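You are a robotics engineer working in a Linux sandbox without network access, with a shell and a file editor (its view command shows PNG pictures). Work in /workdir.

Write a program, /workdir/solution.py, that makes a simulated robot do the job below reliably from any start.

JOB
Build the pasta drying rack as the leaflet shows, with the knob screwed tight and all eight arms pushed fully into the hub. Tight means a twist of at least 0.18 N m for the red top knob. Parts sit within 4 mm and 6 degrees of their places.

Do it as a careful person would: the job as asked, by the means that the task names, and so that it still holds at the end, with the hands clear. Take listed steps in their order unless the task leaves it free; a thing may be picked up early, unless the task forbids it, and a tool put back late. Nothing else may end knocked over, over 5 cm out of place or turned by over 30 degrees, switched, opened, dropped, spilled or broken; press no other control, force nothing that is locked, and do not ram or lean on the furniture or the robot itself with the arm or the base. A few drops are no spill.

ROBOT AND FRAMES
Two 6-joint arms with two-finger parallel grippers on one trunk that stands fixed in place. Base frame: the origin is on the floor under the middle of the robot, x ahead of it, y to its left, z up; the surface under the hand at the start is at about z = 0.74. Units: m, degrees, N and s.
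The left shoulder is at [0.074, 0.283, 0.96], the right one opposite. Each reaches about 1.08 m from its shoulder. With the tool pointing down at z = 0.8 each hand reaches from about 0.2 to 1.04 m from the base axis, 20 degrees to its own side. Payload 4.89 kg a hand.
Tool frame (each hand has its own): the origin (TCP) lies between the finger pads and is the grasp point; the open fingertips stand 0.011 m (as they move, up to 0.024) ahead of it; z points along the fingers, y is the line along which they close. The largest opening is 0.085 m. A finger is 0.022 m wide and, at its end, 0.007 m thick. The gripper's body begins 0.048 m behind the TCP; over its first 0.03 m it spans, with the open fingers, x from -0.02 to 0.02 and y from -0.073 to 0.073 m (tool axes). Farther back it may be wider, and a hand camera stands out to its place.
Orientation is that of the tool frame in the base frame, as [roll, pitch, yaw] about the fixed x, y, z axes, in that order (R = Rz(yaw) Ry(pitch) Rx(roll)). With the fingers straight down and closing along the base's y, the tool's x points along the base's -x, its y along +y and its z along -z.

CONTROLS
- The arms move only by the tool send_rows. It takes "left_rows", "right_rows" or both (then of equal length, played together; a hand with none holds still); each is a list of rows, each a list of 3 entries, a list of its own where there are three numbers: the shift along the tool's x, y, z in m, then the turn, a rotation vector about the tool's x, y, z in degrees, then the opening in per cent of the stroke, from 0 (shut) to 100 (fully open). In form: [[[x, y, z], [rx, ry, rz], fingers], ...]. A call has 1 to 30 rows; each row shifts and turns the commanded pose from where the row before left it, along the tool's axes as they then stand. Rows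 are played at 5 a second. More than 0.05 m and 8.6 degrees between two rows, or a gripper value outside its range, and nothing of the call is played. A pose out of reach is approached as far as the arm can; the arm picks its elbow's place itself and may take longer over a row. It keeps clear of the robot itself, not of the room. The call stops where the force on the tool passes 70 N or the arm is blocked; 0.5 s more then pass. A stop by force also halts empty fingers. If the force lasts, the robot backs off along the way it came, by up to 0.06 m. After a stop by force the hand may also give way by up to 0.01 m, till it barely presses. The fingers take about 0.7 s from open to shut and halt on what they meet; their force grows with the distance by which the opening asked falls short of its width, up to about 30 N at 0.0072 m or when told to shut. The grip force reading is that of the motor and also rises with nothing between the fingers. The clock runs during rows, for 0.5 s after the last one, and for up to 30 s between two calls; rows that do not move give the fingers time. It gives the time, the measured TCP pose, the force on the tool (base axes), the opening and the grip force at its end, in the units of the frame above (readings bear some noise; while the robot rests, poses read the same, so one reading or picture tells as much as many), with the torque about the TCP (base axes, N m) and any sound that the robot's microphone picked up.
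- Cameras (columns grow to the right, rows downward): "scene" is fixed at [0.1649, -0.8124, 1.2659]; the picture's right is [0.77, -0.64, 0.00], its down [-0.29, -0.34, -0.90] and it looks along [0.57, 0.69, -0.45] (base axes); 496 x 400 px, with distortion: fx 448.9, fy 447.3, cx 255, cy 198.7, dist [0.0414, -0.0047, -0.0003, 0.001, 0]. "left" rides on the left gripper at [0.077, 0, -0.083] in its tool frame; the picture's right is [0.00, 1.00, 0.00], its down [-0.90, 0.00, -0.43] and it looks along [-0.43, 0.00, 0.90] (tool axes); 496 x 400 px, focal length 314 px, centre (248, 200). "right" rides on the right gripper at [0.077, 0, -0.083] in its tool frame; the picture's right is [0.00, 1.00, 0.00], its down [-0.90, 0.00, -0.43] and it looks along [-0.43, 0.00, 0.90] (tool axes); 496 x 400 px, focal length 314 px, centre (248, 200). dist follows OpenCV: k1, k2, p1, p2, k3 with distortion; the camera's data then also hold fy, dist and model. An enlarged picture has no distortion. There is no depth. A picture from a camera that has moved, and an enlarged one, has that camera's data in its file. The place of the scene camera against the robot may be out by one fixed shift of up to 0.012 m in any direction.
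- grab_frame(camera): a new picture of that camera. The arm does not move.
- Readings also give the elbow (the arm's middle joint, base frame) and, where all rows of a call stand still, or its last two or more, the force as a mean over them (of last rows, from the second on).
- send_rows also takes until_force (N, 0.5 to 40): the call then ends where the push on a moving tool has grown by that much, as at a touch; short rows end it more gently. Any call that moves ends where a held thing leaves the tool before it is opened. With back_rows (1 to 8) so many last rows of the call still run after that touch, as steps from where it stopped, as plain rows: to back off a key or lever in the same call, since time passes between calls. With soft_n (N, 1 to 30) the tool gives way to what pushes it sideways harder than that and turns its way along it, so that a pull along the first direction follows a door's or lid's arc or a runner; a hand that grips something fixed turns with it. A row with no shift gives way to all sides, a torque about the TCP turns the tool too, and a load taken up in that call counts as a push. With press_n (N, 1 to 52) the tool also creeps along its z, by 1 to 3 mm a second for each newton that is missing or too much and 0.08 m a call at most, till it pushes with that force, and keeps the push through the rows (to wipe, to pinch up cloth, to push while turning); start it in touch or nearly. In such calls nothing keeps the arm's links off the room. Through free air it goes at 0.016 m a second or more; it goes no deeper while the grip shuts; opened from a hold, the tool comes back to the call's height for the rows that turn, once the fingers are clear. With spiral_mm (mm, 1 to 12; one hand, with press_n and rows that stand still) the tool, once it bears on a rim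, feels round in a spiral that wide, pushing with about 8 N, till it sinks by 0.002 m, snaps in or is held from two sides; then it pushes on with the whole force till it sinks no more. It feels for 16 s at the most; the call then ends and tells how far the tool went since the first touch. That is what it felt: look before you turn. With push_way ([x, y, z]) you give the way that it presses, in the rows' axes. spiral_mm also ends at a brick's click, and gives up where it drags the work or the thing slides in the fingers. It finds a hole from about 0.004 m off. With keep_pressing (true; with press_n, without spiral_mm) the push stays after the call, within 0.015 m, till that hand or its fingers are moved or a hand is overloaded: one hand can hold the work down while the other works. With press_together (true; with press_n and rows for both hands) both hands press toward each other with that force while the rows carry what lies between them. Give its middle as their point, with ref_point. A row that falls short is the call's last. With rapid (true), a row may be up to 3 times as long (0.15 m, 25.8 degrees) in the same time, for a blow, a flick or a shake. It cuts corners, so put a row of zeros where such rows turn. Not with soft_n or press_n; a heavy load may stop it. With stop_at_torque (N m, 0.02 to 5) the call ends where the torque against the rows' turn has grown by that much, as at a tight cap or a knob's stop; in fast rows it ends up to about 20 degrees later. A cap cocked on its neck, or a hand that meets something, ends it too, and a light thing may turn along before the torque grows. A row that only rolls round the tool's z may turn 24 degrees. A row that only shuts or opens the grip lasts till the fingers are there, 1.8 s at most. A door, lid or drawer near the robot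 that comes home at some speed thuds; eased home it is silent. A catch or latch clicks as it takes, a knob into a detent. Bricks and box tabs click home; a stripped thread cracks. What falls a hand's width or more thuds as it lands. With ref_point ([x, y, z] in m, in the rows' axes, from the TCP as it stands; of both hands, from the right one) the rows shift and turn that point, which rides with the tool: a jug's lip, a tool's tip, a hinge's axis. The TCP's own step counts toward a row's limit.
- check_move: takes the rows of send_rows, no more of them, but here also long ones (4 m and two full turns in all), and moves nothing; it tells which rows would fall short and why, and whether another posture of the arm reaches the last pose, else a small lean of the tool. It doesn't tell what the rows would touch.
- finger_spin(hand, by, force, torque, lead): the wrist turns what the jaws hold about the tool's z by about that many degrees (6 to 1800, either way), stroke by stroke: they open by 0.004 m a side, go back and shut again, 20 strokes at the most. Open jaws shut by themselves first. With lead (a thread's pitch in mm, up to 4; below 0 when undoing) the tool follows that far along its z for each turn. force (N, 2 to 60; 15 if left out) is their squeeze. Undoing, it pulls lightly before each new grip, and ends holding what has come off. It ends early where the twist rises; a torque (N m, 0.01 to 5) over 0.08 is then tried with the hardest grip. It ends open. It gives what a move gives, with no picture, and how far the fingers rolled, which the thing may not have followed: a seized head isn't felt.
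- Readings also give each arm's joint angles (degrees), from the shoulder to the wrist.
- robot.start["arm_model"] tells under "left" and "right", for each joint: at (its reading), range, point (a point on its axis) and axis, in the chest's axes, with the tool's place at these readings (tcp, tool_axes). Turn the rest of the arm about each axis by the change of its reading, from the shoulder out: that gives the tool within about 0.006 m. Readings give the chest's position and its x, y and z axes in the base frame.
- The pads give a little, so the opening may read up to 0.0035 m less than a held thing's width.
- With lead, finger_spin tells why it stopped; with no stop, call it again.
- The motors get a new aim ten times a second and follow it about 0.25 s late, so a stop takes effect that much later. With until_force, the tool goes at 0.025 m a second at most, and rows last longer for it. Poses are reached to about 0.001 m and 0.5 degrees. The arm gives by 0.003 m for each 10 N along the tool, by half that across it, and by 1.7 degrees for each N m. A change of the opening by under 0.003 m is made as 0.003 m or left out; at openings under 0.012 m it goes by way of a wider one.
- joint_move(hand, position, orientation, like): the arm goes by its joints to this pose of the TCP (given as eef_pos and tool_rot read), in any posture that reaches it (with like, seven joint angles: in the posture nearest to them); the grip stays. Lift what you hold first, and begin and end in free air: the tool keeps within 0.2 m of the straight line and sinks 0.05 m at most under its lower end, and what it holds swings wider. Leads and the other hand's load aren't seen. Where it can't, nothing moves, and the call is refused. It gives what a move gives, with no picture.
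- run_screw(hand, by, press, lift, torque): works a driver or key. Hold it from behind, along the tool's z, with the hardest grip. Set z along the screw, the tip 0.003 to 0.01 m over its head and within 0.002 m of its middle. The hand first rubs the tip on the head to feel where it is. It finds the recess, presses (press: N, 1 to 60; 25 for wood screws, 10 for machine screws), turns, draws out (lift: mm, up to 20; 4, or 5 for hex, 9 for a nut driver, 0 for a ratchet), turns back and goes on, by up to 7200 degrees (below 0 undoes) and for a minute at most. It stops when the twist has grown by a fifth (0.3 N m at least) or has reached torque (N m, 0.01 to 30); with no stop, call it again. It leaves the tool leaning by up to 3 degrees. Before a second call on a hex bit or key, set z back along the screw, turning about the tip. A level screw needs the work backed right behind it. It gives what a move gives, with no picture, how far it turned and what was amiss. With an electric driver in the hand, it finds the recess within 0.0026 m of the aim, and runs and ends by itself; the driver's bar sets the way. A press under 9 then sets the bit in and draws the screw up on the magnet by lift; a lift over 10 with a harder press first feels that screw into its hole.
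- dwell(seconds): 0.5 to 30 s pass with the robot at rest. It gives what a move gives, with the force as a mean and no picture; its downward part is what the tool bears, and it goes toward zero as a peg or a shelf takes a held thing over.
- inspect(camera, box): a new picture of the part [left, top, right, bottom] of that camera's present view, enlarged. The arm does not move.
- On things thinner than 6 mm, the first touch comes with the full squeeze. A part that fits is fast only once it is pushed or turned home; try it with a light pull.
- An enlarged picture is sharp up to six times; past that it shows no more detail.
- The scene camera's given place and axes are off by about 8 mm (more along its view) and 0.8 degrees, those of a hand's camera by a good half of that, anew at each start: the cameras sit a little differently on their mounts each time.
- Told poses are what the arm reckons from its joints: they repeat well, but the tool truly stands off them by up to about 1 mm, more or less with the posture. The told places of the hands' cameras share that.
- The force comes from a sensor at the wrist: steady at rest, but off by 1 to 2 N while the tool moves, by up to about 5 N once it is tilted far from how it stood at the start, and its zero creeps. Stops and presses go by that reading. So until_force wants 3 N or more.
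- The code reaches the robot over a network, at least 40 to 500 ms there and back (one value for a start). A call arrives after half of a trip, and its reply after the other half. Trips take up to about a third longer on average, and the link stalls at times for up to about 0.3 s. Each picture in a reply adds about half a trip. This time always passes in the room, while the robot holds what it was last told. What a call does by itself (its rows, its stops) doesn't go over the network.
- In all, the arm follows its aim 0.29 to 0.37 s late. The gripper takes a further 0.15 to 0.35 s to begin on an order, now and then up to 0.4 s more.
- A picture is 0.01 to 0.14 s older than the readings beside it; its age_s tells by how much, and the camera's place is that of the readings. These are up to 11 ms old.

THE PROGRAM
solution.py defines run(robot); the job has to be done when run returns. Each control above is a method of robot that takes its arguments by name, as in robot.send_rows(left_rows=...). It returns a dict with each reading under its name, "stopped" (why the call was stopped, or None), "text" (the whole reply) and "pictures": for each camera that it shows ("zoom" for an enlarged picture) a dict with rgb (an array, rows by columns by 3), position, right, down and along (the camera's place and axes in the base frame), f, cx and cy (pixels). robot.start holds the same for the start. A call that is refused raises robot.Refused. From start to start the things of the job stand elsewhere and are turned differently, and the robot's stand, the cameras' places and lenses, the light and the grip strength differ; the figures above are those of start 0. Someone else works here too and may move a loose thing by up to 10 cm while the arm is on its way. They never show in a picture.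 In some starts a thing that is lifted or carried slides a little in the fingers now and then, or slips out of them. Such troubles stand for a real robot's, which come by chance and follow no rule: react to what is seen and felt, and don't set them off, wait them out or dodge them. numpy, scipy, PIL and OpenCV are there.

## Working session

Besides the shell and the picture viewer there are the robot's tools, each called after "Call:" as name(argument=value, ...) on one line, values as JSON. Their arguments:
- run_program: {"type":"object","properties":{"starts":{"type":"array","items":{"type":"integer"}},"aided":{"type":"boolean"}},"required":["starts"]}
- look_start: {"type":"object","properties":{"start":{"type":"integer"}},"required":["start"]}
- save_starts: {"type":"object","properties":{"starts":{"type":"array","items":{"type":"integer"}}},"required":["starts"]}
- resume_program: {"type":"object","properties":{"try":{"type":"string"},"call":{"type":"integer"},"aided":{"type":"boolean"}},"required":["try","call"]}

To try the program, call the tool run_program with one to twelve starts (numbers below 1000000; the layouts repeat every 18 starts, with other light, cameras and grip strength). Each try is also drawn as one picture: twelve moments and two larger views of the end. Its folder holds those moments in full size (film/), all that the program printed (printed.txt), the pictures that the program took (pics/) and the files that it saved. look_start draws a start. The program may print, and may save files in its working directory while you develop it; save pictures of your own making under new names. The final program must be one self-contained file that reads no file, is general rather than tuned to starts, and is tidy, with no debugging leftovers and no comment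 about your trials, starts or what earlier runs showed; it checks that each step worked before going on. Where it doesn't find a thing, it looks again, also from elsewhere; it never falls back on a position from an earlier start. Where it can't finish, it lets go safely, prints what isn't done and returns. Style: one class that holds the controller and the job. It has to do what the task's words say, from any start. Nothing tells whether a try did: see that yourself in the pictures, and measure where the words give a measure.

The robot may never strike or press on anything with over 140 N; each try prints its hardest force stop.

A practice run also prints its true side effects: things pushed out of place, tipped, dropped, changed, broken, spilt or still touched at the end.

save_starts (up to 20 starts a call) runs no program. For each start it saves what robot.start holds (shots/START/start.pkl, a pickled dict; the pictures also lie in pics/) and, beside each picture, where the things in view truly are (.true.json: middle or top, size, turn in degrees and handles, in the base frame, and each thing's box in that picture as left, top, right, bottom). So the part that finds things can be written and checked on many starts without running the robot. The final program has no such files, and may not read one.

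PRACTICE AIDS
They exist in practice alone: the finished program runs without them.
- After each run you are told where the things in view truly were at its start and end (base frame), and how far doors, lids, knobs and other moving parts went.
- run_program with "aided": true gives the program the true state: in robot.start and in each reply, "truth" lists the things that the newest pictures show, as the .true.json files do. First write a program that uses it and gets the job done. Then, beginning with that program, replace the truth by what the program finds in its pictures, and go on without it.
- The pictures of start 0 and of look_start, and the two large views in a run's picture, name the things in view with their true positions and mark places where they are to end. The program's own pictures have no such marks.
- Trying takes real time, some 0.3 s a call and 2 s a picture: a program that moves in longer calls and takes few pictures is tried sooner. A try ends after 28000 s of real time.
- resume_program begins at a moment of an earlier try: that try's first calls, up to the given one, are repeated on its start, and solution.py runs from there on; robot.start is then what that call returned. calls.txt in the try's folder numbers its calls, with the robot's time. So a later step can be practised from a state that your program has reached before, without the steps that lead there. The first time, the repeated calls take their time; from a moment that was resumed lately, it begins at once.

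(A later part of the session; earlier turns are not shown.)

Call:
run_program(starts=[116], aided=true)

```text
start 116: the program ran to its end; ended at 243 s after 78 calls; force stops 0; side effects: none; picture: runs/074_start116/film.png
truly, at the start (base frame, m): lower rack foot middle [0.709, -0.014, 0.754], turned -86.0 degrees; upper rack foot middle [0.97, -0.434, 0.754], turned 102.0 degrees; turned rack post middle [0.844, -0.17, 0.757], turned -150.0 degrees; red rack hub middle [0.567, -0.22, 0.754], turned 133.0 degrees; wooden collar middle [0.774, -0.166, 0.746], turned -26.0 degrees; drying arm middle [0.675, 0.362, 0.761], turned -180.0 degrees; drying arm middle [0.574, 0.268, 0.746], turned -84.0 degrees; drying arm middle [0.675, 0.298, 0.761], turned -180.0 degrees; drying arm middle [0.675, 0.266, 0.761], turned -180.0 degrees; drying arm middle [0.791, -0.005, 0.746], turned 106.0 degrees; drying arm middle [0.588, 0.12, 0.746], turned 55.0 degrees; drying arm middle [0.702, 0.448, 0.746], turned -162.0 degrees; drying arm middle [0.533, -0.009, 0.746], turned -137.0 degrees; red top knob middle [0.68, -0.352, 0.755], turned 25.0 degrees
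truly, at the end (base frame, m): lower rack foot middle [0.709, -0.014, 0.754], turned -86.0 degrees; upper rack foot middle [0.97, -0.434, 0.754], turned 102.0 degrees; turned rack post middle [0.844, -0.17, 0.757], turned -150.0 degrees; red rack hub middle [0.567, -0.22, 0.754], turned 133.0 degrees; wooden collar middle [0.774, -0.166, 0.746], turned -26.0 degrees; drying arm middle [0.675, 0.362, 0.761], turned -180.0 degrees; drying arm middle [0.574, 0.268, 0.746], turned -84.0 degrees; drying arm middle [0.675, 0.298, 0.761], turned -180.0 degrees; drying arm middle [0.675, 0.266, 0.761], turned -180.0 degrees; drying arm middle [0.791, -0.005, 0.746], turned 106.0 degrees; drying arm middle [0.822, 0.292, 0.746], turned 75.0 degrees; drying arm middle [0.702, 0.448, 0.746], turned -162.0 degrees; drying arm middle [0.533, -0.009, 0.746], turned -137.0 degrees; red top knob middle [0.68, -0.352, 0.755], turned 25.0 degrees
put [0.808 0.238 0.745] new [array([0.822, 0.292, 0.745]), array([0.574, 0.269, 0.753])] missing 0
put [0.808 0.238 0.747] new [array([0.573, 0.269, 0.746]), array([0.822, 0.293, 0.746])] missing 0
```

```bash
cd /workdir && grep -n "until_force': 8" runs/074_start116/log.txt | cut -c1-200; python3 dev/final.py && cp solution.py final_d.py && diff final_c.py final_d.py | grep -c '^[<>]'
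```

```text
45:    [40] t=131.3 L9 [810 245 792] F [-1  0  1] o=10.1 {'until_force': 8} 
75:    [65] t=217.4 L9 [810 243 791] F [-1  0  2] o=9.5 {'until_force': 8} 
2045 lines; long: []
unused: ['__init__']
attrs: []
classes ['RackBuilder'] False False
31
```

Call:
run_program(starts=[120,121,123,125,126,127,128,129,130,131,132,134])

```text
start 120: the program ran to its end; ended at 1144 s after 513 calls; force stops 0; side effects: none; picture: runs/075_start120/film.png
truly, at the start (base frame, m): lower rack foot middle [0.674, 0.006, 0.754], turned 170.0 degrees; upper rack foot middle [0.854, -0.233, 0.754], turned -53.0 degrees; turned rack post middle [0.887, -0.387, 0.757], turned -49.0 degrees; red rack hub middle [0.657, -0.138, 0.754], turned -4.0 degrees; wooden collar middle [0.614, -0.346, 0.746], turned 153.0 degrees; drying arm middle [0.841, 0.244, 0.746], turned -82.0 degrees; drying arm middle [0.613, 0.435, 0.746], turned -18.0 degrees; drying arm middle [0.725, 0.348, 0.761], turned 180.0 degrees; drying arm middle [0.789, 0.473, 0.746], turned 113.0 degrees; drying arm middle [0.725, 0.284, 0.761], turned 180.0 degrees; drying arm middle [0.602, 0.285, 0.746], turned -103.0 degrees; drying arm middle [0.702, 0.106, 0.746], turned 176.0 degrees; drying arm middle [0.725, 0.188, 0.761], turned 180.0 degrees; red top knob middle [0.594, -0.226, 0.755], turned 61.0 degrees
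truly, at the end (base frame, m): lower rack foot middle [0.704, -0.131, 0.754], turned -178.0 degrees; upper rack foot middle [0.704, -0.131, 0.754], turned 3.0 degrees; turned rack post middle [0.704, -0.131, 0.881], turned -178.0 degrees; red rack hub middle [0.704, -0.131, 0.982], turned 90.0 degrees; wooden collar middle [0.704, -0.131, 1.002], turned -114.0 degrees; drying arm middle [0.645, -0.19, 0.981], turned -135.0 degrees; drying arm middle [0.705, -0.047, 0.98], turned 90.0 degrees; drying arm middle [0.788, -0.131, 0.981], turned 0.0 degrees; drying arm middle [0.764, -0.072, 0.982], turned 45.0 degrees; drying arm middle [0.704, -0.214, 0.982], turned -90.0 degrees; drying arm middle [0.764, -0.19, 0.981], turned -45.0 degrees; drying arm middle [0.645, -0.072, 0.981], turned 136.0 degrees; drying arm middle [0.621, -0.13, 0.981], turned 180.0 degrees; red top knob middle [0.704, -0.131, 1.023], turned 127.0 degrees
The rack is built.

start 121: the program ran to its end; ended at 1389 s after 661 calls; force stops 0; side effects: none; picture: runs/075_start121/film.png
truly, at the start (base frame, m): lower rack foot middle [0.758, 0.107, 0.754], turned 93.0 degrees; upper rack foot middle [0.686, -0.437, 0.754], turned 106.0 degrees; turned rack post middle [0.674, -0.1, 0.757], turned -73.0 degrees; red rack hub middle [0.658, -0.232, 0.754], turned -36.0 degrees; wooden collar middle [0.885, -0.151, 0.746], turned 2.0 degrees; drying arm middle [0.659, 0.526, 0.746], turned 12.0 degrees; drying arm middle [0.725, 0.43, 0.761], turned -180.0 degrees; drying arm middle [0.824, 0.369, 0.746], turned 84.0 degrees; drying arm middle [0.574, 0.232, 0.746], turned -79.0 degrees; drying arm middle [0.82, 0.127, 0.746], turned 85.0 degrees; drying arm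 middle [0.725, 0.302, 0.761], turned -180.0 degrees; drying arm middle [0.725, 0.27, 0.761], turned -180.0 degrees; drying arm middle [0.695, -0.037, 0.746], turned -2.0 degrees; red top knob middle [0.748, -0.231, 0.755], turned 158.0 degrees
truly, at the end (base frame, m): lower rack foot middle [0.717, -0.079, 0.754], turned 137.0 degrees; upper rack foot middle [0.717, -0.079, 0.754], turned 137.0 degrees; turned rack post middle [0.717, -0.079, 0.881], turned -133.0 degrees; red rack hub middle [0.717, -0.079, 0.982], turned 45.0 degrees; wooden collar middle [0.717, -0.079, 1.002], turned 96.0 degrees; drying arm middle [0.801, -0.079, 0.981], turned 0.0 degrees; drying arm middle [0.716, 0.005, 0.98], turned 91.0 degrees; drying arm middle [0.776, -0.02, 0.981], turned 45.0 degrees; drying arm middle [0.658, -0.138, 0.981], turned -135.0 degrees; drying arm middle [0.658, -0.02, 0.981], turned 135.0 degrees; drying arm middle [0.776, -0.138, 0.98], turned -44.0 degrees; drying arm middle [0.718, -0.163, 0.981], turned -89.0 degrees; drying arm middle [0.633, -0.079, 0.981], turned -180.0 degrees; red top knob middle [0.717, -0.079, 1.023], turned -90.0 degrees
Setback: the right hand has lost what it held.
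Setback: the right hand has lost what it held.
Setback: the arm is not to be seen in the hub.
The rack is built.

start 123: the program ran to its end; ended at 1195 s after 534 calls; force stops 0; side effects: none; picture: runs/075_start123/film.png
truly, at the start (base frame, m): lower rack foot middle [0.67, -0.05, 0.754], turned -90.0 degrees; upper rack foot middle [0.549, -0.06, 0.754], turned 34.0 degrees; turned rack post middle [0.682, -0.205, 0.757], turned -110.0 degrees; red rack hub middle [0.718, -0.287, 0.754], turned -28.0 degrees; wooden collar middle [0.769, -0.085, 0.746], turned 103.0 degrees; drying arm middle [0.625, 0.362, 0.761], turned 180.0 degrees; drying arm middle [0.625, 0.411, 0.746], turned -166.0 degrees; drying arm middle [0.625, 0.298, 0.761], turned 180.0 degrees; drying arm middle [0.625, 0.266, 0.761], turned 180.0 degrees; drying arm middle [0.625, 0.234, 0.761], turned 180.0 degrees; drying arm middle [0.625, 0.202, 0.761], turned 180.0 degrees; drying arm middle [0.744, 0.062, 0.746], turned -108.0 degrees; drying arm middle [0.503, 0.196, 0.746], turned -81.0 degrees; red top knob middle [0.538, -0.311, 0.755], turned -157.0 degrees; leaflet middle [0.99, -0.143, 0.873], turned -88.0 degrees
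truly, at the end (base frame, m): lower rack foot middle [0.636, -0.149, 0.754], turned -41.0 degrees; upper rack foot middle [0.636, -0.149, 0.754], turned -41.0 degrees; turned rack post middle [0.636, -0.148, 0.881], turned -133.0 degrees; red rack hub middle [0.637, -0.148, 0.982], turned 135.0 degrees; wooden collar middle [0.637, -0.148, 1.002], turned -128.0 degrees; drying arm middle [0.696, -0.089, 0.982], turned 45.0 degrees; drying arm middle [0.636, -0.065, 0.981], turned 90.0 degrees; drying arm middle [0.72, -0.148, 0.982], turned 1.0 degrees; drying arm middle [0.696, -0.207, 0.982], turned -45.0 degrees; drying arm middle [0.637, -0.232, 0.981], turned -89.0 degrees; drying arm middle [0.553, -0.149, 0.981], turned -180.0 degrees; drying arm middle [0.577, -0.089, 0.981], turned 135.0 degrees; drying arm middle [0.577, -0.207, 0.981], turned -135.0 degrees; red top knob middle [0.636, -0.148, 1.023], turned -49.0 degrees
The rack is built.

start 125: the program ran to its end; ended at 1273 s after 567 calls; force stops 0; side effects: none; picture: runs/075_start125/film.png
truly, at the start (base frame, m): lower rack foot middle [0.724, -0.065, 0.754], turned 137.0 degrees; upper rack foot middle [0.542, -0.492, 0.754], turned 151.0 degrees; turned rack post middle [0.716, -0.449, 0.757], turned 45.0 degrees; red rack hub middle [0.496, -0.18, 0.754], turned -152.0 degrees; wooden collar middle [0.484, -0.102, 0.746], turned 43.0 degrees; drying arm middle [0.721, 0.255, 0.746], turned -95.0 degrees; drying arm middle [0.566, 0.454, 0.746], turned -113.0 degrees; drying arm middle [0.625, 0.298, 0.761], turned -180.0 degrees; drying arm middle [0.625, 0.266, 0.761], turned -180.0 degrees; drying arm middle [0.49, 0.039, 0.746], turned 111.0 degrees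; drying arm middle [0.625, 0.202, 0.761], turned -180.0 degrees; drying arm middle [0.625, 0.17, 0.761], turned -180.0 degrees; drying arm middle [0.579, -0.024, 0.746], turned -78.0 degrees; red top knob middle [0.681, -0.224, 0.755], turned 112.0 degrees; leaflet middle [0.978, 0.058, 0.873], turned -91.0 degrees
truly, at the end (base frame, m): lower rack foot middle [0.684, -0.081, 0.754], turned -176.0 degrees; upper rack foot middle [0.684, -0.081, 0.754], turned -175.0 degrees; turned rack post middle [0.684, -0.081, 0.881], turned -177.0 degrees; red rack hub middle [0.684, -0.081, 0.982], turned -90.0 degrees; wooden collar middle [0.684, -0.081, 1.002], turned 142.0 degrees; drying arm middle [0.685, -0.165, 0.982], turned -89.0 degrees; drying arm middle [0.684, 0.002, 0.981], turned 90.0 degrees; drying arm middle [0.767, -0.081, 0.981], turned 0.0 degrees; drying arm middle [0.743, -0.14, 0.982], turned -45.0 degrees; drying arm middle [0.625, -0.022, 0.981], turned 135.0 degrees; drying arm middle [0.626, -0.142, 0.981], turned -133.0 degrees; drying arm middle [0.6, -0.082, 0.981], turned -180.0 degrees; drying arm middle [0.743, -0.022, 0.981], turned 45.0 degrees; red top knob middle [0.684, -0.081, 1.023], turned 162.0 degrees
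Setback: the right hand has lost what it held.
Setback: the left hand has lost what it held.
The rack is built.

start 126: the program ran to its end; ended at 1479 s after 579 calls; force stops 0; side effects: none; picture: runs/075_start126/film.png
truly, at the start (base frame, m): lower rack foot middle [0.763, -0.024, 0.754], turned -92.0 degrees; upper rack foot middle [0.748, -0.51, 0.754], turned 85.0 degrees; turned rack post middle [0.908, -0.195, 0.757], turned 162.0 degrees; red rack hub middle [0.579, -0.216, 0.754], turned -94.0 degrees; wooden collar middle [0.687, -0.308, 0.746], turned 136.0 degrees; drying arm middle [0.725, 0.362, 0.761], turned 180.0 degrees; drying arm middle [0.772, 0.43, 0.746], turned -23.0 degrees; drying arm middle [0.578, 0.08, 0.746], turned -52.0 degrees; drying arm middle [0.891, 0.017, 0.746], turned -143.0 degrees; drying arm middle [0.725, 0.234, 0.761], turned 180.0 degrees; drying arm middle [0.666, -0.076, 0.746], turned -127.0 degrees; drying arm middle [0.661, 0.33, 0.757], turned -179.0 degrees; drying arm middle [0.725, 0.138, 0.761], turned 180.0 degrees; red top knob middle [0.752, -0.212, 0.755], turned 79.0 degrees
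truly, at the end (base frame, m): lower rack foot middle [0.724, -0.126, 0.754], turned -43.0 degrees; upper rack foot middle [0.724, -0.126, 0.754], turned 137.0 degrees; turned rack post middle [0.724, -0.126, 0.881], turned -133.0 degrees; red rack hub middle [0.724, -0.126, 0.982], turned 45.0 degrees; wooden collar middle [0.724, -0.126, 1.002], turned -107.0 degrees; drying arm middle [0.782, -0.066, 0.982], turned 46.0 degrees; drying arm middle [0.784, -0.184, 0.981], turned -44.0 degrees; drying arm middle [0.665, -0.185, 0.981], turned -135.0 degrees; drying arm middle [0.721, -0.042, 0.982], turned 93.0 degrees; drying arm middle [0.726, -0.209, 0.981], turned -88.0 degrees; drying arm middle [0.664, -0.067, 0.981], turned 136.0 degrees; drying arm middle [0.808, -0.125, 0.981], turned 1.0 degrees; drying arm middle [0.64, -0.126, 0.981], turned -179.0 degrees; red top knob middle [0.724, -0.126, 1.023], turned -158.0 degrees
Setback: the hub is not where it should be.
The rack is built.

start 127: the program ran to its end; ended at 1389 s after 604 calls; force stops 0; side effects: none; picture: runs/075_start127/film.png
truly, at the start (base frame, m): lower rack foot middle [0.617, -0.078, 0.754], turned -11.0 degrees; upper rack foot middle [0.541, -0.429, 0.754], turned -6.0 degrees; turned rack post middle [0.873, -0.436, 0.757], turned -14.0 degrees; red rack hub middle [0.687, -0.369, 0.754], turned -134.0 degrees; wooden collar middle [0.707, -0.444, 0.746], turned 179.0 degrees; drying arm middle [0.695, 0.444, 0.746], turned -179.0 degrees; drying arm middle [0.675, 0.33, 0.761], turned -180.0 degrees; drying arm middle [0.751, 0.108, 0.746], turned 16.0 degrees; drying arm middle [0.811, 0.01, 0.746], turned -161.0 degrees; drying arm middle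 [0.632, 0.41, 0.746], turned -178.0 degrees; drying arm middle [0.52, 0.068, 0.746], turned -101.0 degrees; drying arm middle [0.675, 0.17, 0.761], turned -180.0 degrees; drying arm middle [0.785, -0.126, 0.746], turned 109.0 degrees; red top knob middle [0.665, -0.158, 0.755], turned -59.0 degrees
truly, at the end (base frame, m): lower rack foot middle [0.648, -0.146, 0.754], turned 3.0 degrees; upper rack foot middle [0.648, -0.146, 0.754], turned -176.0 degrees; turned rack post middle [0.648, -0.146, 0.881], turned -177.0 degrees; red rack hub middle [0.648, -0.146, 0.982], turned -90.0 degrees; wooden collar middle [0.648, -0.147, 1.002], turned -76.0 degrees; drying arm middle [0.707, -0.205, 0.981], turned -45.0 degrees; drying arm middle [0.706, -0.087, 0.981], turned 46.0 degrees; drying arm middle [0.589, -0.205, 0.982], turned -135.0 degrees; drying arm middle [0.731, -0.146, 0.981], turned 0.0 degrees; drying arm middle [0.648, -0.063, 0.982], turned 90.0 degrees; drying arm middle [0.589, -0.087, 0.981], turned 135.0 degrees; drying arm middle [0.648, -0.23, 0.981], turned -90.0 degrees; drying arm middle [0.564, -0.147, 0.981], turned -180.0 degrees; red top knob middle [0.648, -0.146, 1.023], turned 37.0 degrees
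Setback: the left hand has lost what it held.
Setback: the left hand has lost what it held.
The rack is built.

start 128: the program ran to its end; ended at 1313 s after 594 calls; force stops 0; side effects: none; picture: runs/075_start128/film.png
truly, at the start (base frame, m): lower rack foot middle [0.735, -0.087, 0.754], turned -164.0 degrees; upper rack foot middle [0.534, -0.504, 0.754], turned 20.0 degrees; turned rack post middle [0.641, -0.343, 0.757], turned -1.0 degrees; red rack hub middle [0.747, -0.219, 0.754], turned 103.0 degrees; wooden collar middle [0.578, -0.216, 0.746], turned -41.0 degrees; drying arm middle [0.607, 0.455, 0.746], turned -61.0 degrees; drying arm middle [0.625, 0.33, 0.761], turned 180.0 degrees; drying arm middle [0.541, 0.042, 0.746], turned -112.0 degrees; drying arm middle [0.625, 0.266, 0.761], turned 180.0 degrees; drying arm middle [0.753, 0.067, 0.746], turned 68.0 degrees; drying arm middle [0.627, 0.137, 0.761], turned -180.0 degrees; drying arm middle [0.521, 0.357, 0.746], turned 93.0 degrees; drying arm middle [0.481, -0.168, 0.746], turned 67.0 degrees; red top knob middle [0.73, -0.316, 0.755], turned -170.0 degrees
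truly, at the end (base frame, m): lower rack foot middle [0.688, -0.068, 0.754], turned -132.0 degrees; upper rack foot middle [0.688, -0.068, 0.754], turned -132.0 degrees; turned rack post middle [0.688, -0.068, 0.881], turned 137.0 degrees; red rack hub middle [0.688, -0.068, 0.982], turned -135.0 degrees; wooden collar middle [0.687, -0.068, 1.002], turned 46.0 degrees; drying arm middle [0.686, 0.016, 0.98], turned 91.0 degrees; drying arm middle [0.771, -0.068, 0.982], turned 0.0 degrees; drying arm middle [0.628, -0.01, 0.981], turned 136.0 degrees; drying arm middle [0.629, -0.127, 0.981], turned -135.0 degrees; drying arm middle [0.746, -0.008, 0.981], turned 46.0 degrees; drying arm middle [0.747, -0.127, 0.981], turned -45.0 degrees; drying arm middle [0.689, -0.152, 0.981], turned -89.0 degrees; drying arm middle [0.604, -0.069, 0.981], turned -179.0 degrees; red top knob middle [0.688, -0.068, 1.023], turned -7.0 degrees
Setback: the post or the upper foot is not where it should be.
The rack is built.

start 129: the program ran to its end; ended at 1360 s after 517 calls; force stops 0; side effects: none; picture: runs/075_start129/film.png
truly, at the start (base frame, m): lower rack foot middle [0.619, 0.044, 0.754], turned 70.0 degrees; upper rack foot middle [0.722, -0.158, 0.754], turned 78.0 degrees; turned rack post middle [0.881, -0.138, 0.757], turned 55.0 degrees; red rack hub middle [0.823, -0.378, 0.754], turned -12.0 degrees; wooden collar middle [0.855, -0.049, 0.746], turned -28.0 degrees; drying arm middle [0.725, 0.462, 0.761], turned -180.0 degrees; drying arm middle [0.781, 0.102, 0.746], turned -149.0 degrees; drying arm middle [0.835, 0.345, 0.746], turned 97.0 degrees; drying arm middle [0.784, 0.2, 0.746], turned 170.0 degrees; drying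 arm middle [0.725, 0.334, 0.761], turned -180.0 degrees; drying arm middle [0.673, 0.531, 0.746], turned -8.0 degrees; drying arm middle [0.725, 0.27, 0.761], turned -180.0 degrees; drying arm middle [0.627, 0.388, 0.746], turned -89.0 degrees; red top knob middle [0.586, -0.406, 0.755], turned 170.0 degrees
truly, at the end (base frame, m): lower rack foot middle [0.668, -0.158, 0.754], turned 94.0 degrees; upper rack foot middle [0.668, -0.158, 0.754], turned -86.0 degrees; turned rack post middle [0.667, -0.158, 0.881], turned -178.0 degrees; red rack hub middle [0.667, -0.157, 0.982], turned -180.0 degrees; wooden collar middle [0.668, -0.157, 1.002], turned 84.0 degrees; drying arm middle [0.726, -0.098, 0.981], turned 46.0 degrees; drying arm middle [0.608, -0.099, 0.981], turned 135.0 degrees; drying arm middle [0.727, -0.216, 0.982], turned -44.0 degrees; drying arm middle [0.584, -0.158, 0.981], turned -180.0 degrees; drying arm middle [0.668, -0.241, 0.981], turned -89.0 degrees; drying arm middle [0.667, -0.074, 0.981], turned 91.0 degrees; drying arm middle [0.609, -0.217, 0.981], turned -134.0 degrees; drying arm middle [0.751, -0.157, 0.981], turned 0.0 degrees; red top knob middle [0.667, -0.158, 1.023], turned -93.0 degrees
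The rack is built.

start 130: the program ran to its end; ended at 1215 s after 545 calls; force stops 0; side effects: none; picture: runs/075_start130/film.png
truly, at the start (base frame, m): lower rack foot middle [0.804, -0.04, 0.754], turned -156.0 degrees; upper rack foot middle [0.716, -0.256, 0.754], turned 98.0 degrees; turned rack post middle [0.932, -0.026, 0.757], turned 2.0 degrees; red rack hub middle [0.68, -0.42, 0.754], turned -122.0 degrees; wooden collar middle [0.971, -0.364, 0.746], turned -86.0 degrees; drying arm middle [0.716, 0.403, 0.746], turned 138.0 degrees; drying arm middle [0.57, 0.116, 0.746], turned 80.0 degrees; drying arm middle [0.828, 0.1, 0.746], turned -179.0 degrees; drying arm middle [0.78, 0.216, 0.746], turned -80.0 degrees; drying arm middle [0.574, 0.024, 0.746], turned -178.0 degrees; drying arm middle [0.692, 0.119, 0.751], turned -98.0 degrees; drying arm middle [0.559, -0.148, 0.746], turned 47.0 degrees; drying arm middle [0.608, -0.051, 0.746], turned 4.0 degrees; red top knob middle [0.659, -0.558, 0.755], turned -21.0 degrees
truly, at the end (base frame, m): lower rack foot middle [0.729, -0.181, 0.754], turned -130.0 degrees; upper rack foot middle [0.729, -0.181, 0.754], turned 51.0 degrees; turned rack post middle [0.729, -0.181, 0.881], turned 48.0 degrees; red rack hub middle [0.729, -0.181, 0.982], turned 46.0 degrees; wooden collar middle [0.729, -0.181, 1.002], turned 23.0 degrees; drying arm middle [0.787, -0.121, 0.982], turned 46.0 degrees; drying arm middle [0.79, -0.239, 0.981], turned -43.0 degrees; drying arm middle [0.732, -0.265, 0.982], turned -88.0 degrees; drying arm middle [0.813, -0.18, 0.981], turned 1.0 degrees; drying arm middle [0.646, -0.182, 0.982], turned -179.0 degrees; drying arm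 middle [0.672, -0.242, 0.982], turned -133.0 degrees; drying arm middle [0.727, -0.098, 0.982], turned 92.0 degrees; drying arm middle [0.669, -0.123, 0.982], turned 136.0 degrees; red top knob middle [0.729, -0.181, 1.023], turned 91.0 degrees
The rack is built.

start 131: the program ran to its end; ended at 1220 s after 518 calls; force stops 0; side effects: none; picture: runs/075_start131/film.png
truly, at the start (base frame, m): lower rack foot middle [0.75, -0.147, 0.754], turned -92.0 degrees; upper rack foot middle [0.925, -0.496, 0.754], turned -10.0 degrees; turned rack post middle [0.611, -0.351, 0.757], turned 155.0 degrees; red rack hub middle [0.81, -0.48, 0.754], turned 43.0 degrees; wooden collar middle [0.854, -0.123, 0.746], turned -31.0 degrees; drying arm middle [0.612, 0.317, 0.746], turned 91.0 degrees; drying arm middle [0.716, 0.396, 0.746], turned 178.0 degrees; drying arm middle [0.725, 0.298, 0.761], turned 180.0 degrees; drying arm middle [0.725, 0.266, 0.761], turned 180.0 degrees; drying arm middle [0.645, -0.063, 0.746], turned 49.0 degrees; drying arm middle [0.849, 0.155, 0.746], turned 72.0 degrees; drying arm middle [0.615, 0.17, 0.746], turned 55.0 degrees; drying arm middle [0.842, -0.11, 0.757], turned -52.0 degrees; red top knob middle [0.887, -0.296, 0.755], turned -169.0 degrees
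truly, at the end (base frame, m): lower rack foot middle [0.668, -0.108, 0.754], turned -42.0 degrees; upper rack foot middle [0.668, -0.108, 0.754], turned 138.0 degrees; turned rack post middle [0.668, -0.107, 0.881], turned -132.0 degrees; red rack hub middle [0.668, -0.107, 0.982], turned -135.0 degrees; wooden collar middle [0.669, -0.108, 1.002], turned 72.0 degrees; drying arm middle [0.727, -0.048, 0.981], turned 45.0 degrees; drying arm middle [0.667, -0.024, 0.982], turned 91.0 degrees; drying arm middle [0.752, -0.107, 0.982], turned 0.0 degrees; drying arm middle [0.727, -0.166, 0.981], turned -45.0 degrees; drying arm middle [0.585, -0.107, 0.981], turned 180.0 degrees; drying arm middle [0.669, -0.191, 0.981], turned -89.0 degrees; drying arm middle [0.61, -0.167, 0.981], turned -134.0 degrees; drying arm middle [0.609, -0.048, 0.981], turned 135.0 degrees; red top knob middle [0.668, -0.107, 1.023], turned -53.0 degrees
The rack is built.

start 132: the program ran to its end; ended at 1531 s after 649 calls; force stops 0; side effects: none; picture: runs/075_start132/film.png
truly, at the start (base frame, m): lower rack foot middle [0.658, -0.057, 0.754], turned -81.0 degrees; upper rack foot middle [0.698, -0.219, 0.754], turned 86.0 degrees; turned rack post middle [0.761, -0.335, 0.757], turned -89.0 degrees; red rack hub middle [0.494, -0.321, 0.754], turned 146.0 degrees; wooden collar middle [0.639, -0.423, 0.746], turned 118.0 degrees; drying arm middle [0.518, 0.34, 0.746], turned -101.0 degrees; drying arm middle [0.674, 0.415, 0.746], turned -171.0 degrees; drying arm middle [0.565, 0.202, 0.746], turned -94.0 degrees; drying arm middle [0.612, 0.096, 0.746], turned 9.0 degrees; drying arm middle [0.747, 0.019, 0.746], turned -93.0 degrees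; drying arm middle [0.555, -0.082, 0.746], turned 126.0 degrees; drying arm middle [0.49, 0.164, 0.746], turned 108.0 degrees; drying arm middle [0.505, 0.033, 0.746], turned 180.0 degrees; red top knob middle [0.531, -0.401, 0.755], turned 138.0 degrees
truly, at the end (base frame, m): lower rack foot middle [0.669, -0.168, 0.754], turned -40.0 degrees; upper rack foot middle [0.669, -0.168, 0.754], turned 140.0 degrees; turned rack post middle [0.669, -0.168, 0.881], turned -132.0 degrees; red rack hub middle [0.669, -0.168, 0.982], turned -135.0 degrees; wooden collar middle [0.668, -0.168, 1.002], turned -121.0 degrees; drying arm middle [0.728, -0.109, 0.982], turned 45.0 degrees; drying arm middle [0.669, -0.084, 0.982], turned 90.0 degrees; drying arm middle [0.67, -0.251, 0.982], turned -89.0 degrees; drying arm middle [0.61, -0.227, 0.981], turned -135.0 degrees; drying arm middle [0.585, -0.168, 0.981], turned -179.0 degrees; drying arm middle [0.752, -0.168, 0.981], turned 0.0 degrees; drying arm middle [0.728, -0.226, 0.981], turned -44.0 degrees; drying arm middle [0.609, -0.109, 0.981], turned 136.0 degrees; red top knob middle [0.669, -0.168, 1.023], turned -114.0 degrees
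Setback: the left hand has lost what it held.
Setback: the left hand has lost what it held.
Setback: the left hand has lost what it held.
Setback: the arm does not lie well in the fingers.
The rack is built.

start 134: the program ran to its end; ended at 1523 s after 575 calls; force stops 0; side effects: none; picture: runs/075_start134/film.png
truly, at the start (base frame, m): lower rack foot middle [0.709, -0.014, 0.754], turned -86.0 degrees; upper rack foot middle [0.97, -0.435, 0.754], turned 102.0 degrees; turned rack post middle [0.844, -0.171, 0.757], turned -150.0 degrees; red rack hub middle [0.567, -0.22, 0.754], turned 133.0 degrees; wooden collar middle [0.774, -0.166, 0.746], turned -26.0 degrees; drying arm middle [0.675, 0.362, 0.761], turned 180.0 degrees; drying arm middle [0.575, 0.268, 0.746], turned -84.0 degrees; drying arm middle [0.675, 0.298, 0.761], turned 180.0 degrees; drying arm middle [0.675, 0.266, 0.761], turned 180.0 degrees; drying arm middle [0.791, -0.005, 0.746], turned 106.0 degrees; drying arm middle [0.588, 0.119, 0.746], turned 55.0 degrees; drying arm middle [0.702, 0.447, 0.746], turned -162.0 degrees; drying arm middle [0.533, -0.009, 0.746], turned -137.0 degrees; red top knob middle [0.68, -0.353, 0.755], turned 25.0 degrees
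truly, at the end (base frame, m): lower rack foot middle [0.638, -0.126, 0.754], turned -40.0 degrees; upper rack foot middle [0.638, -0.126, 0.754], turned 140.0 degrees; turned rack post middle [0.638, -0.126, 0.881], turned -132.0 degrees; red rack hub middle [0.638, -0.126, 0.982], turned -135.0 degrees; wooden collar middle [0.638, -0.126, 1.002], turned 109.0 degrees; drying arm middle [0.637, -0.042, 0.982], turned 91.0 degrees; drying arm middle [0.722, -0.125, 0.981], turned 1.0 degrees; drying arm middle [0.696, -0.065, 0.982], turned 47.0 degrees; drying arm middle [0.639, -0.209, 0.982], turned -90.0 degrees; drying arm middle [0.555, -0.127, 0.981], turned -179.0 degrees; drying arm middle [0.579, -0.067, 0.981], turned 135.0 degrees; drying arm middle [0.699, -0.184, 0.981], turned -43.0 degrees; drying arm middle [0.58, -0.185, 0.981], turned -134.0 degrees; red top knob middle [0.638, -0.126, 1.023], turned 135.0 degrees
The rack is built.
```

```bash
cd /workdir; cmp solution.py runs/075_start134/solution.py && cmp solution.py final_d.py && echo "same file as run"; sed -n 1,22p solution.py; echo ...; grep -n "note(\|open(\|pickle\|truth\|imwrite\|np.save\|np.load\|TODO\|debug\|trial" solution.py; grep -n "print(" solution.py; grep -n "#" solution.py | grep -v -- "-----" | cut -c1-150; cat runs/075_*/printed.txt | sort | uniq -c; grep -l "has lost" runs/075_*/printed.txt | wc -l
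```

```text
same file as run
"""Builds the pasta drying rack: feet, post, hub, collar, knob and eight arms."""
from contextlib import suppress
from functools import cache
from itertools import chain, product
from types import SimpleNamespace as Record

import cv2
import numpy as np
from numpy.linalg import inv as inverse
from scipy import ndimage
from scipy.spatial import ConvexHull, cKDTree
from scipy.spatial.transform import Rotation

X, Y, Z = np.eye(3)


# ---------------------------------------------------------------- poses (4 x 4 matrices)

def pose(place=(0, 0, 0), axes=np.eye(3)):
    out = np.eye(4)
    out[:3, :3], out[:3, 3] = axes, place
    return out
...
747:def footprint(things):
757:    return footprint([other for other in others if other.kind not in ignored])[cells(skin(thing))].mean()
952:    return ndimage.distance_transform_edt(~footprint(things)) * CELL
2025:                print(f"Setback: {trouble}.")
2034:                print(f"Setback: {trouble}.")
2036:        print("Not done: " + ", ".join(undone) + "." if undone else "The rack is built.")
174:# The rim of a hole in the hub, in the frame of the arm that it takes.
178:# Where each part sits in the frame of the lower foot.
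605:# The ways that each kind can rest, with the headings to try; larger kinds come first.
856:# Where a lying round part can be taken: (place along its axis, width, cost).
977:FACING = 90.0  # the heading of the hub's hole that takes the next arm
980:GIVE = 0.0006  # m that the two hands give together for each N between them
981:PATIENCE = 9  # setbacks in a row before giving up
982:SIDESTEPS = np.vstack([0 * Z, ring(0.9, 0, 6)[[0, 2, 4, 1, 3, 5]]])  # where a part that meets a rim is tried
984:# For each part of the stack: the part that it is lined up with, the height over its place at which it meets
985:# the rack and the one at which it is lined up, the turn after which it looks the same, the tilt of the hand
986:# that watches, and the forces with which it is eased past an edge.
995:Setback = RuntimeError  # raised where a step does not go as planned
1946:            with suppress(Setback):  # the end of a touch can stop a call, as a lost part does
      1 Setback: the arm does not lie well in the fingers.
      1 Setback: the arm is not to be seen in the hub.
      1 Setback: the hub is not where it should be.
      6 Setback: the left hand has lost what it held.
      1 Setback: the post or the upper foot is not where it should be.
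      3 Setback: the right hand has lost what it held.
     12 The rack is built.
4
```

View /workdir/runs/075_start132/film.png

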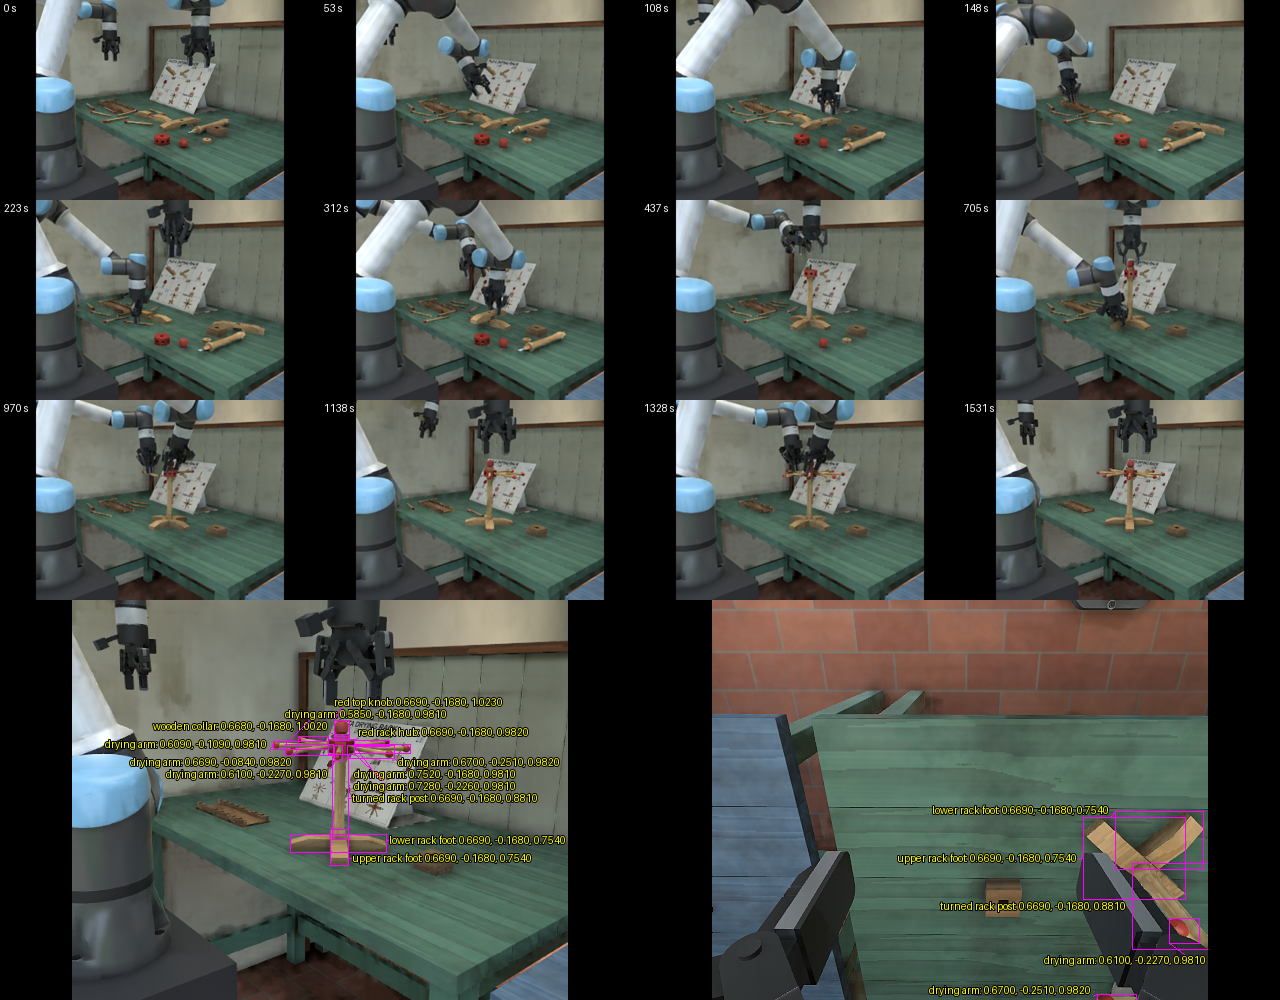

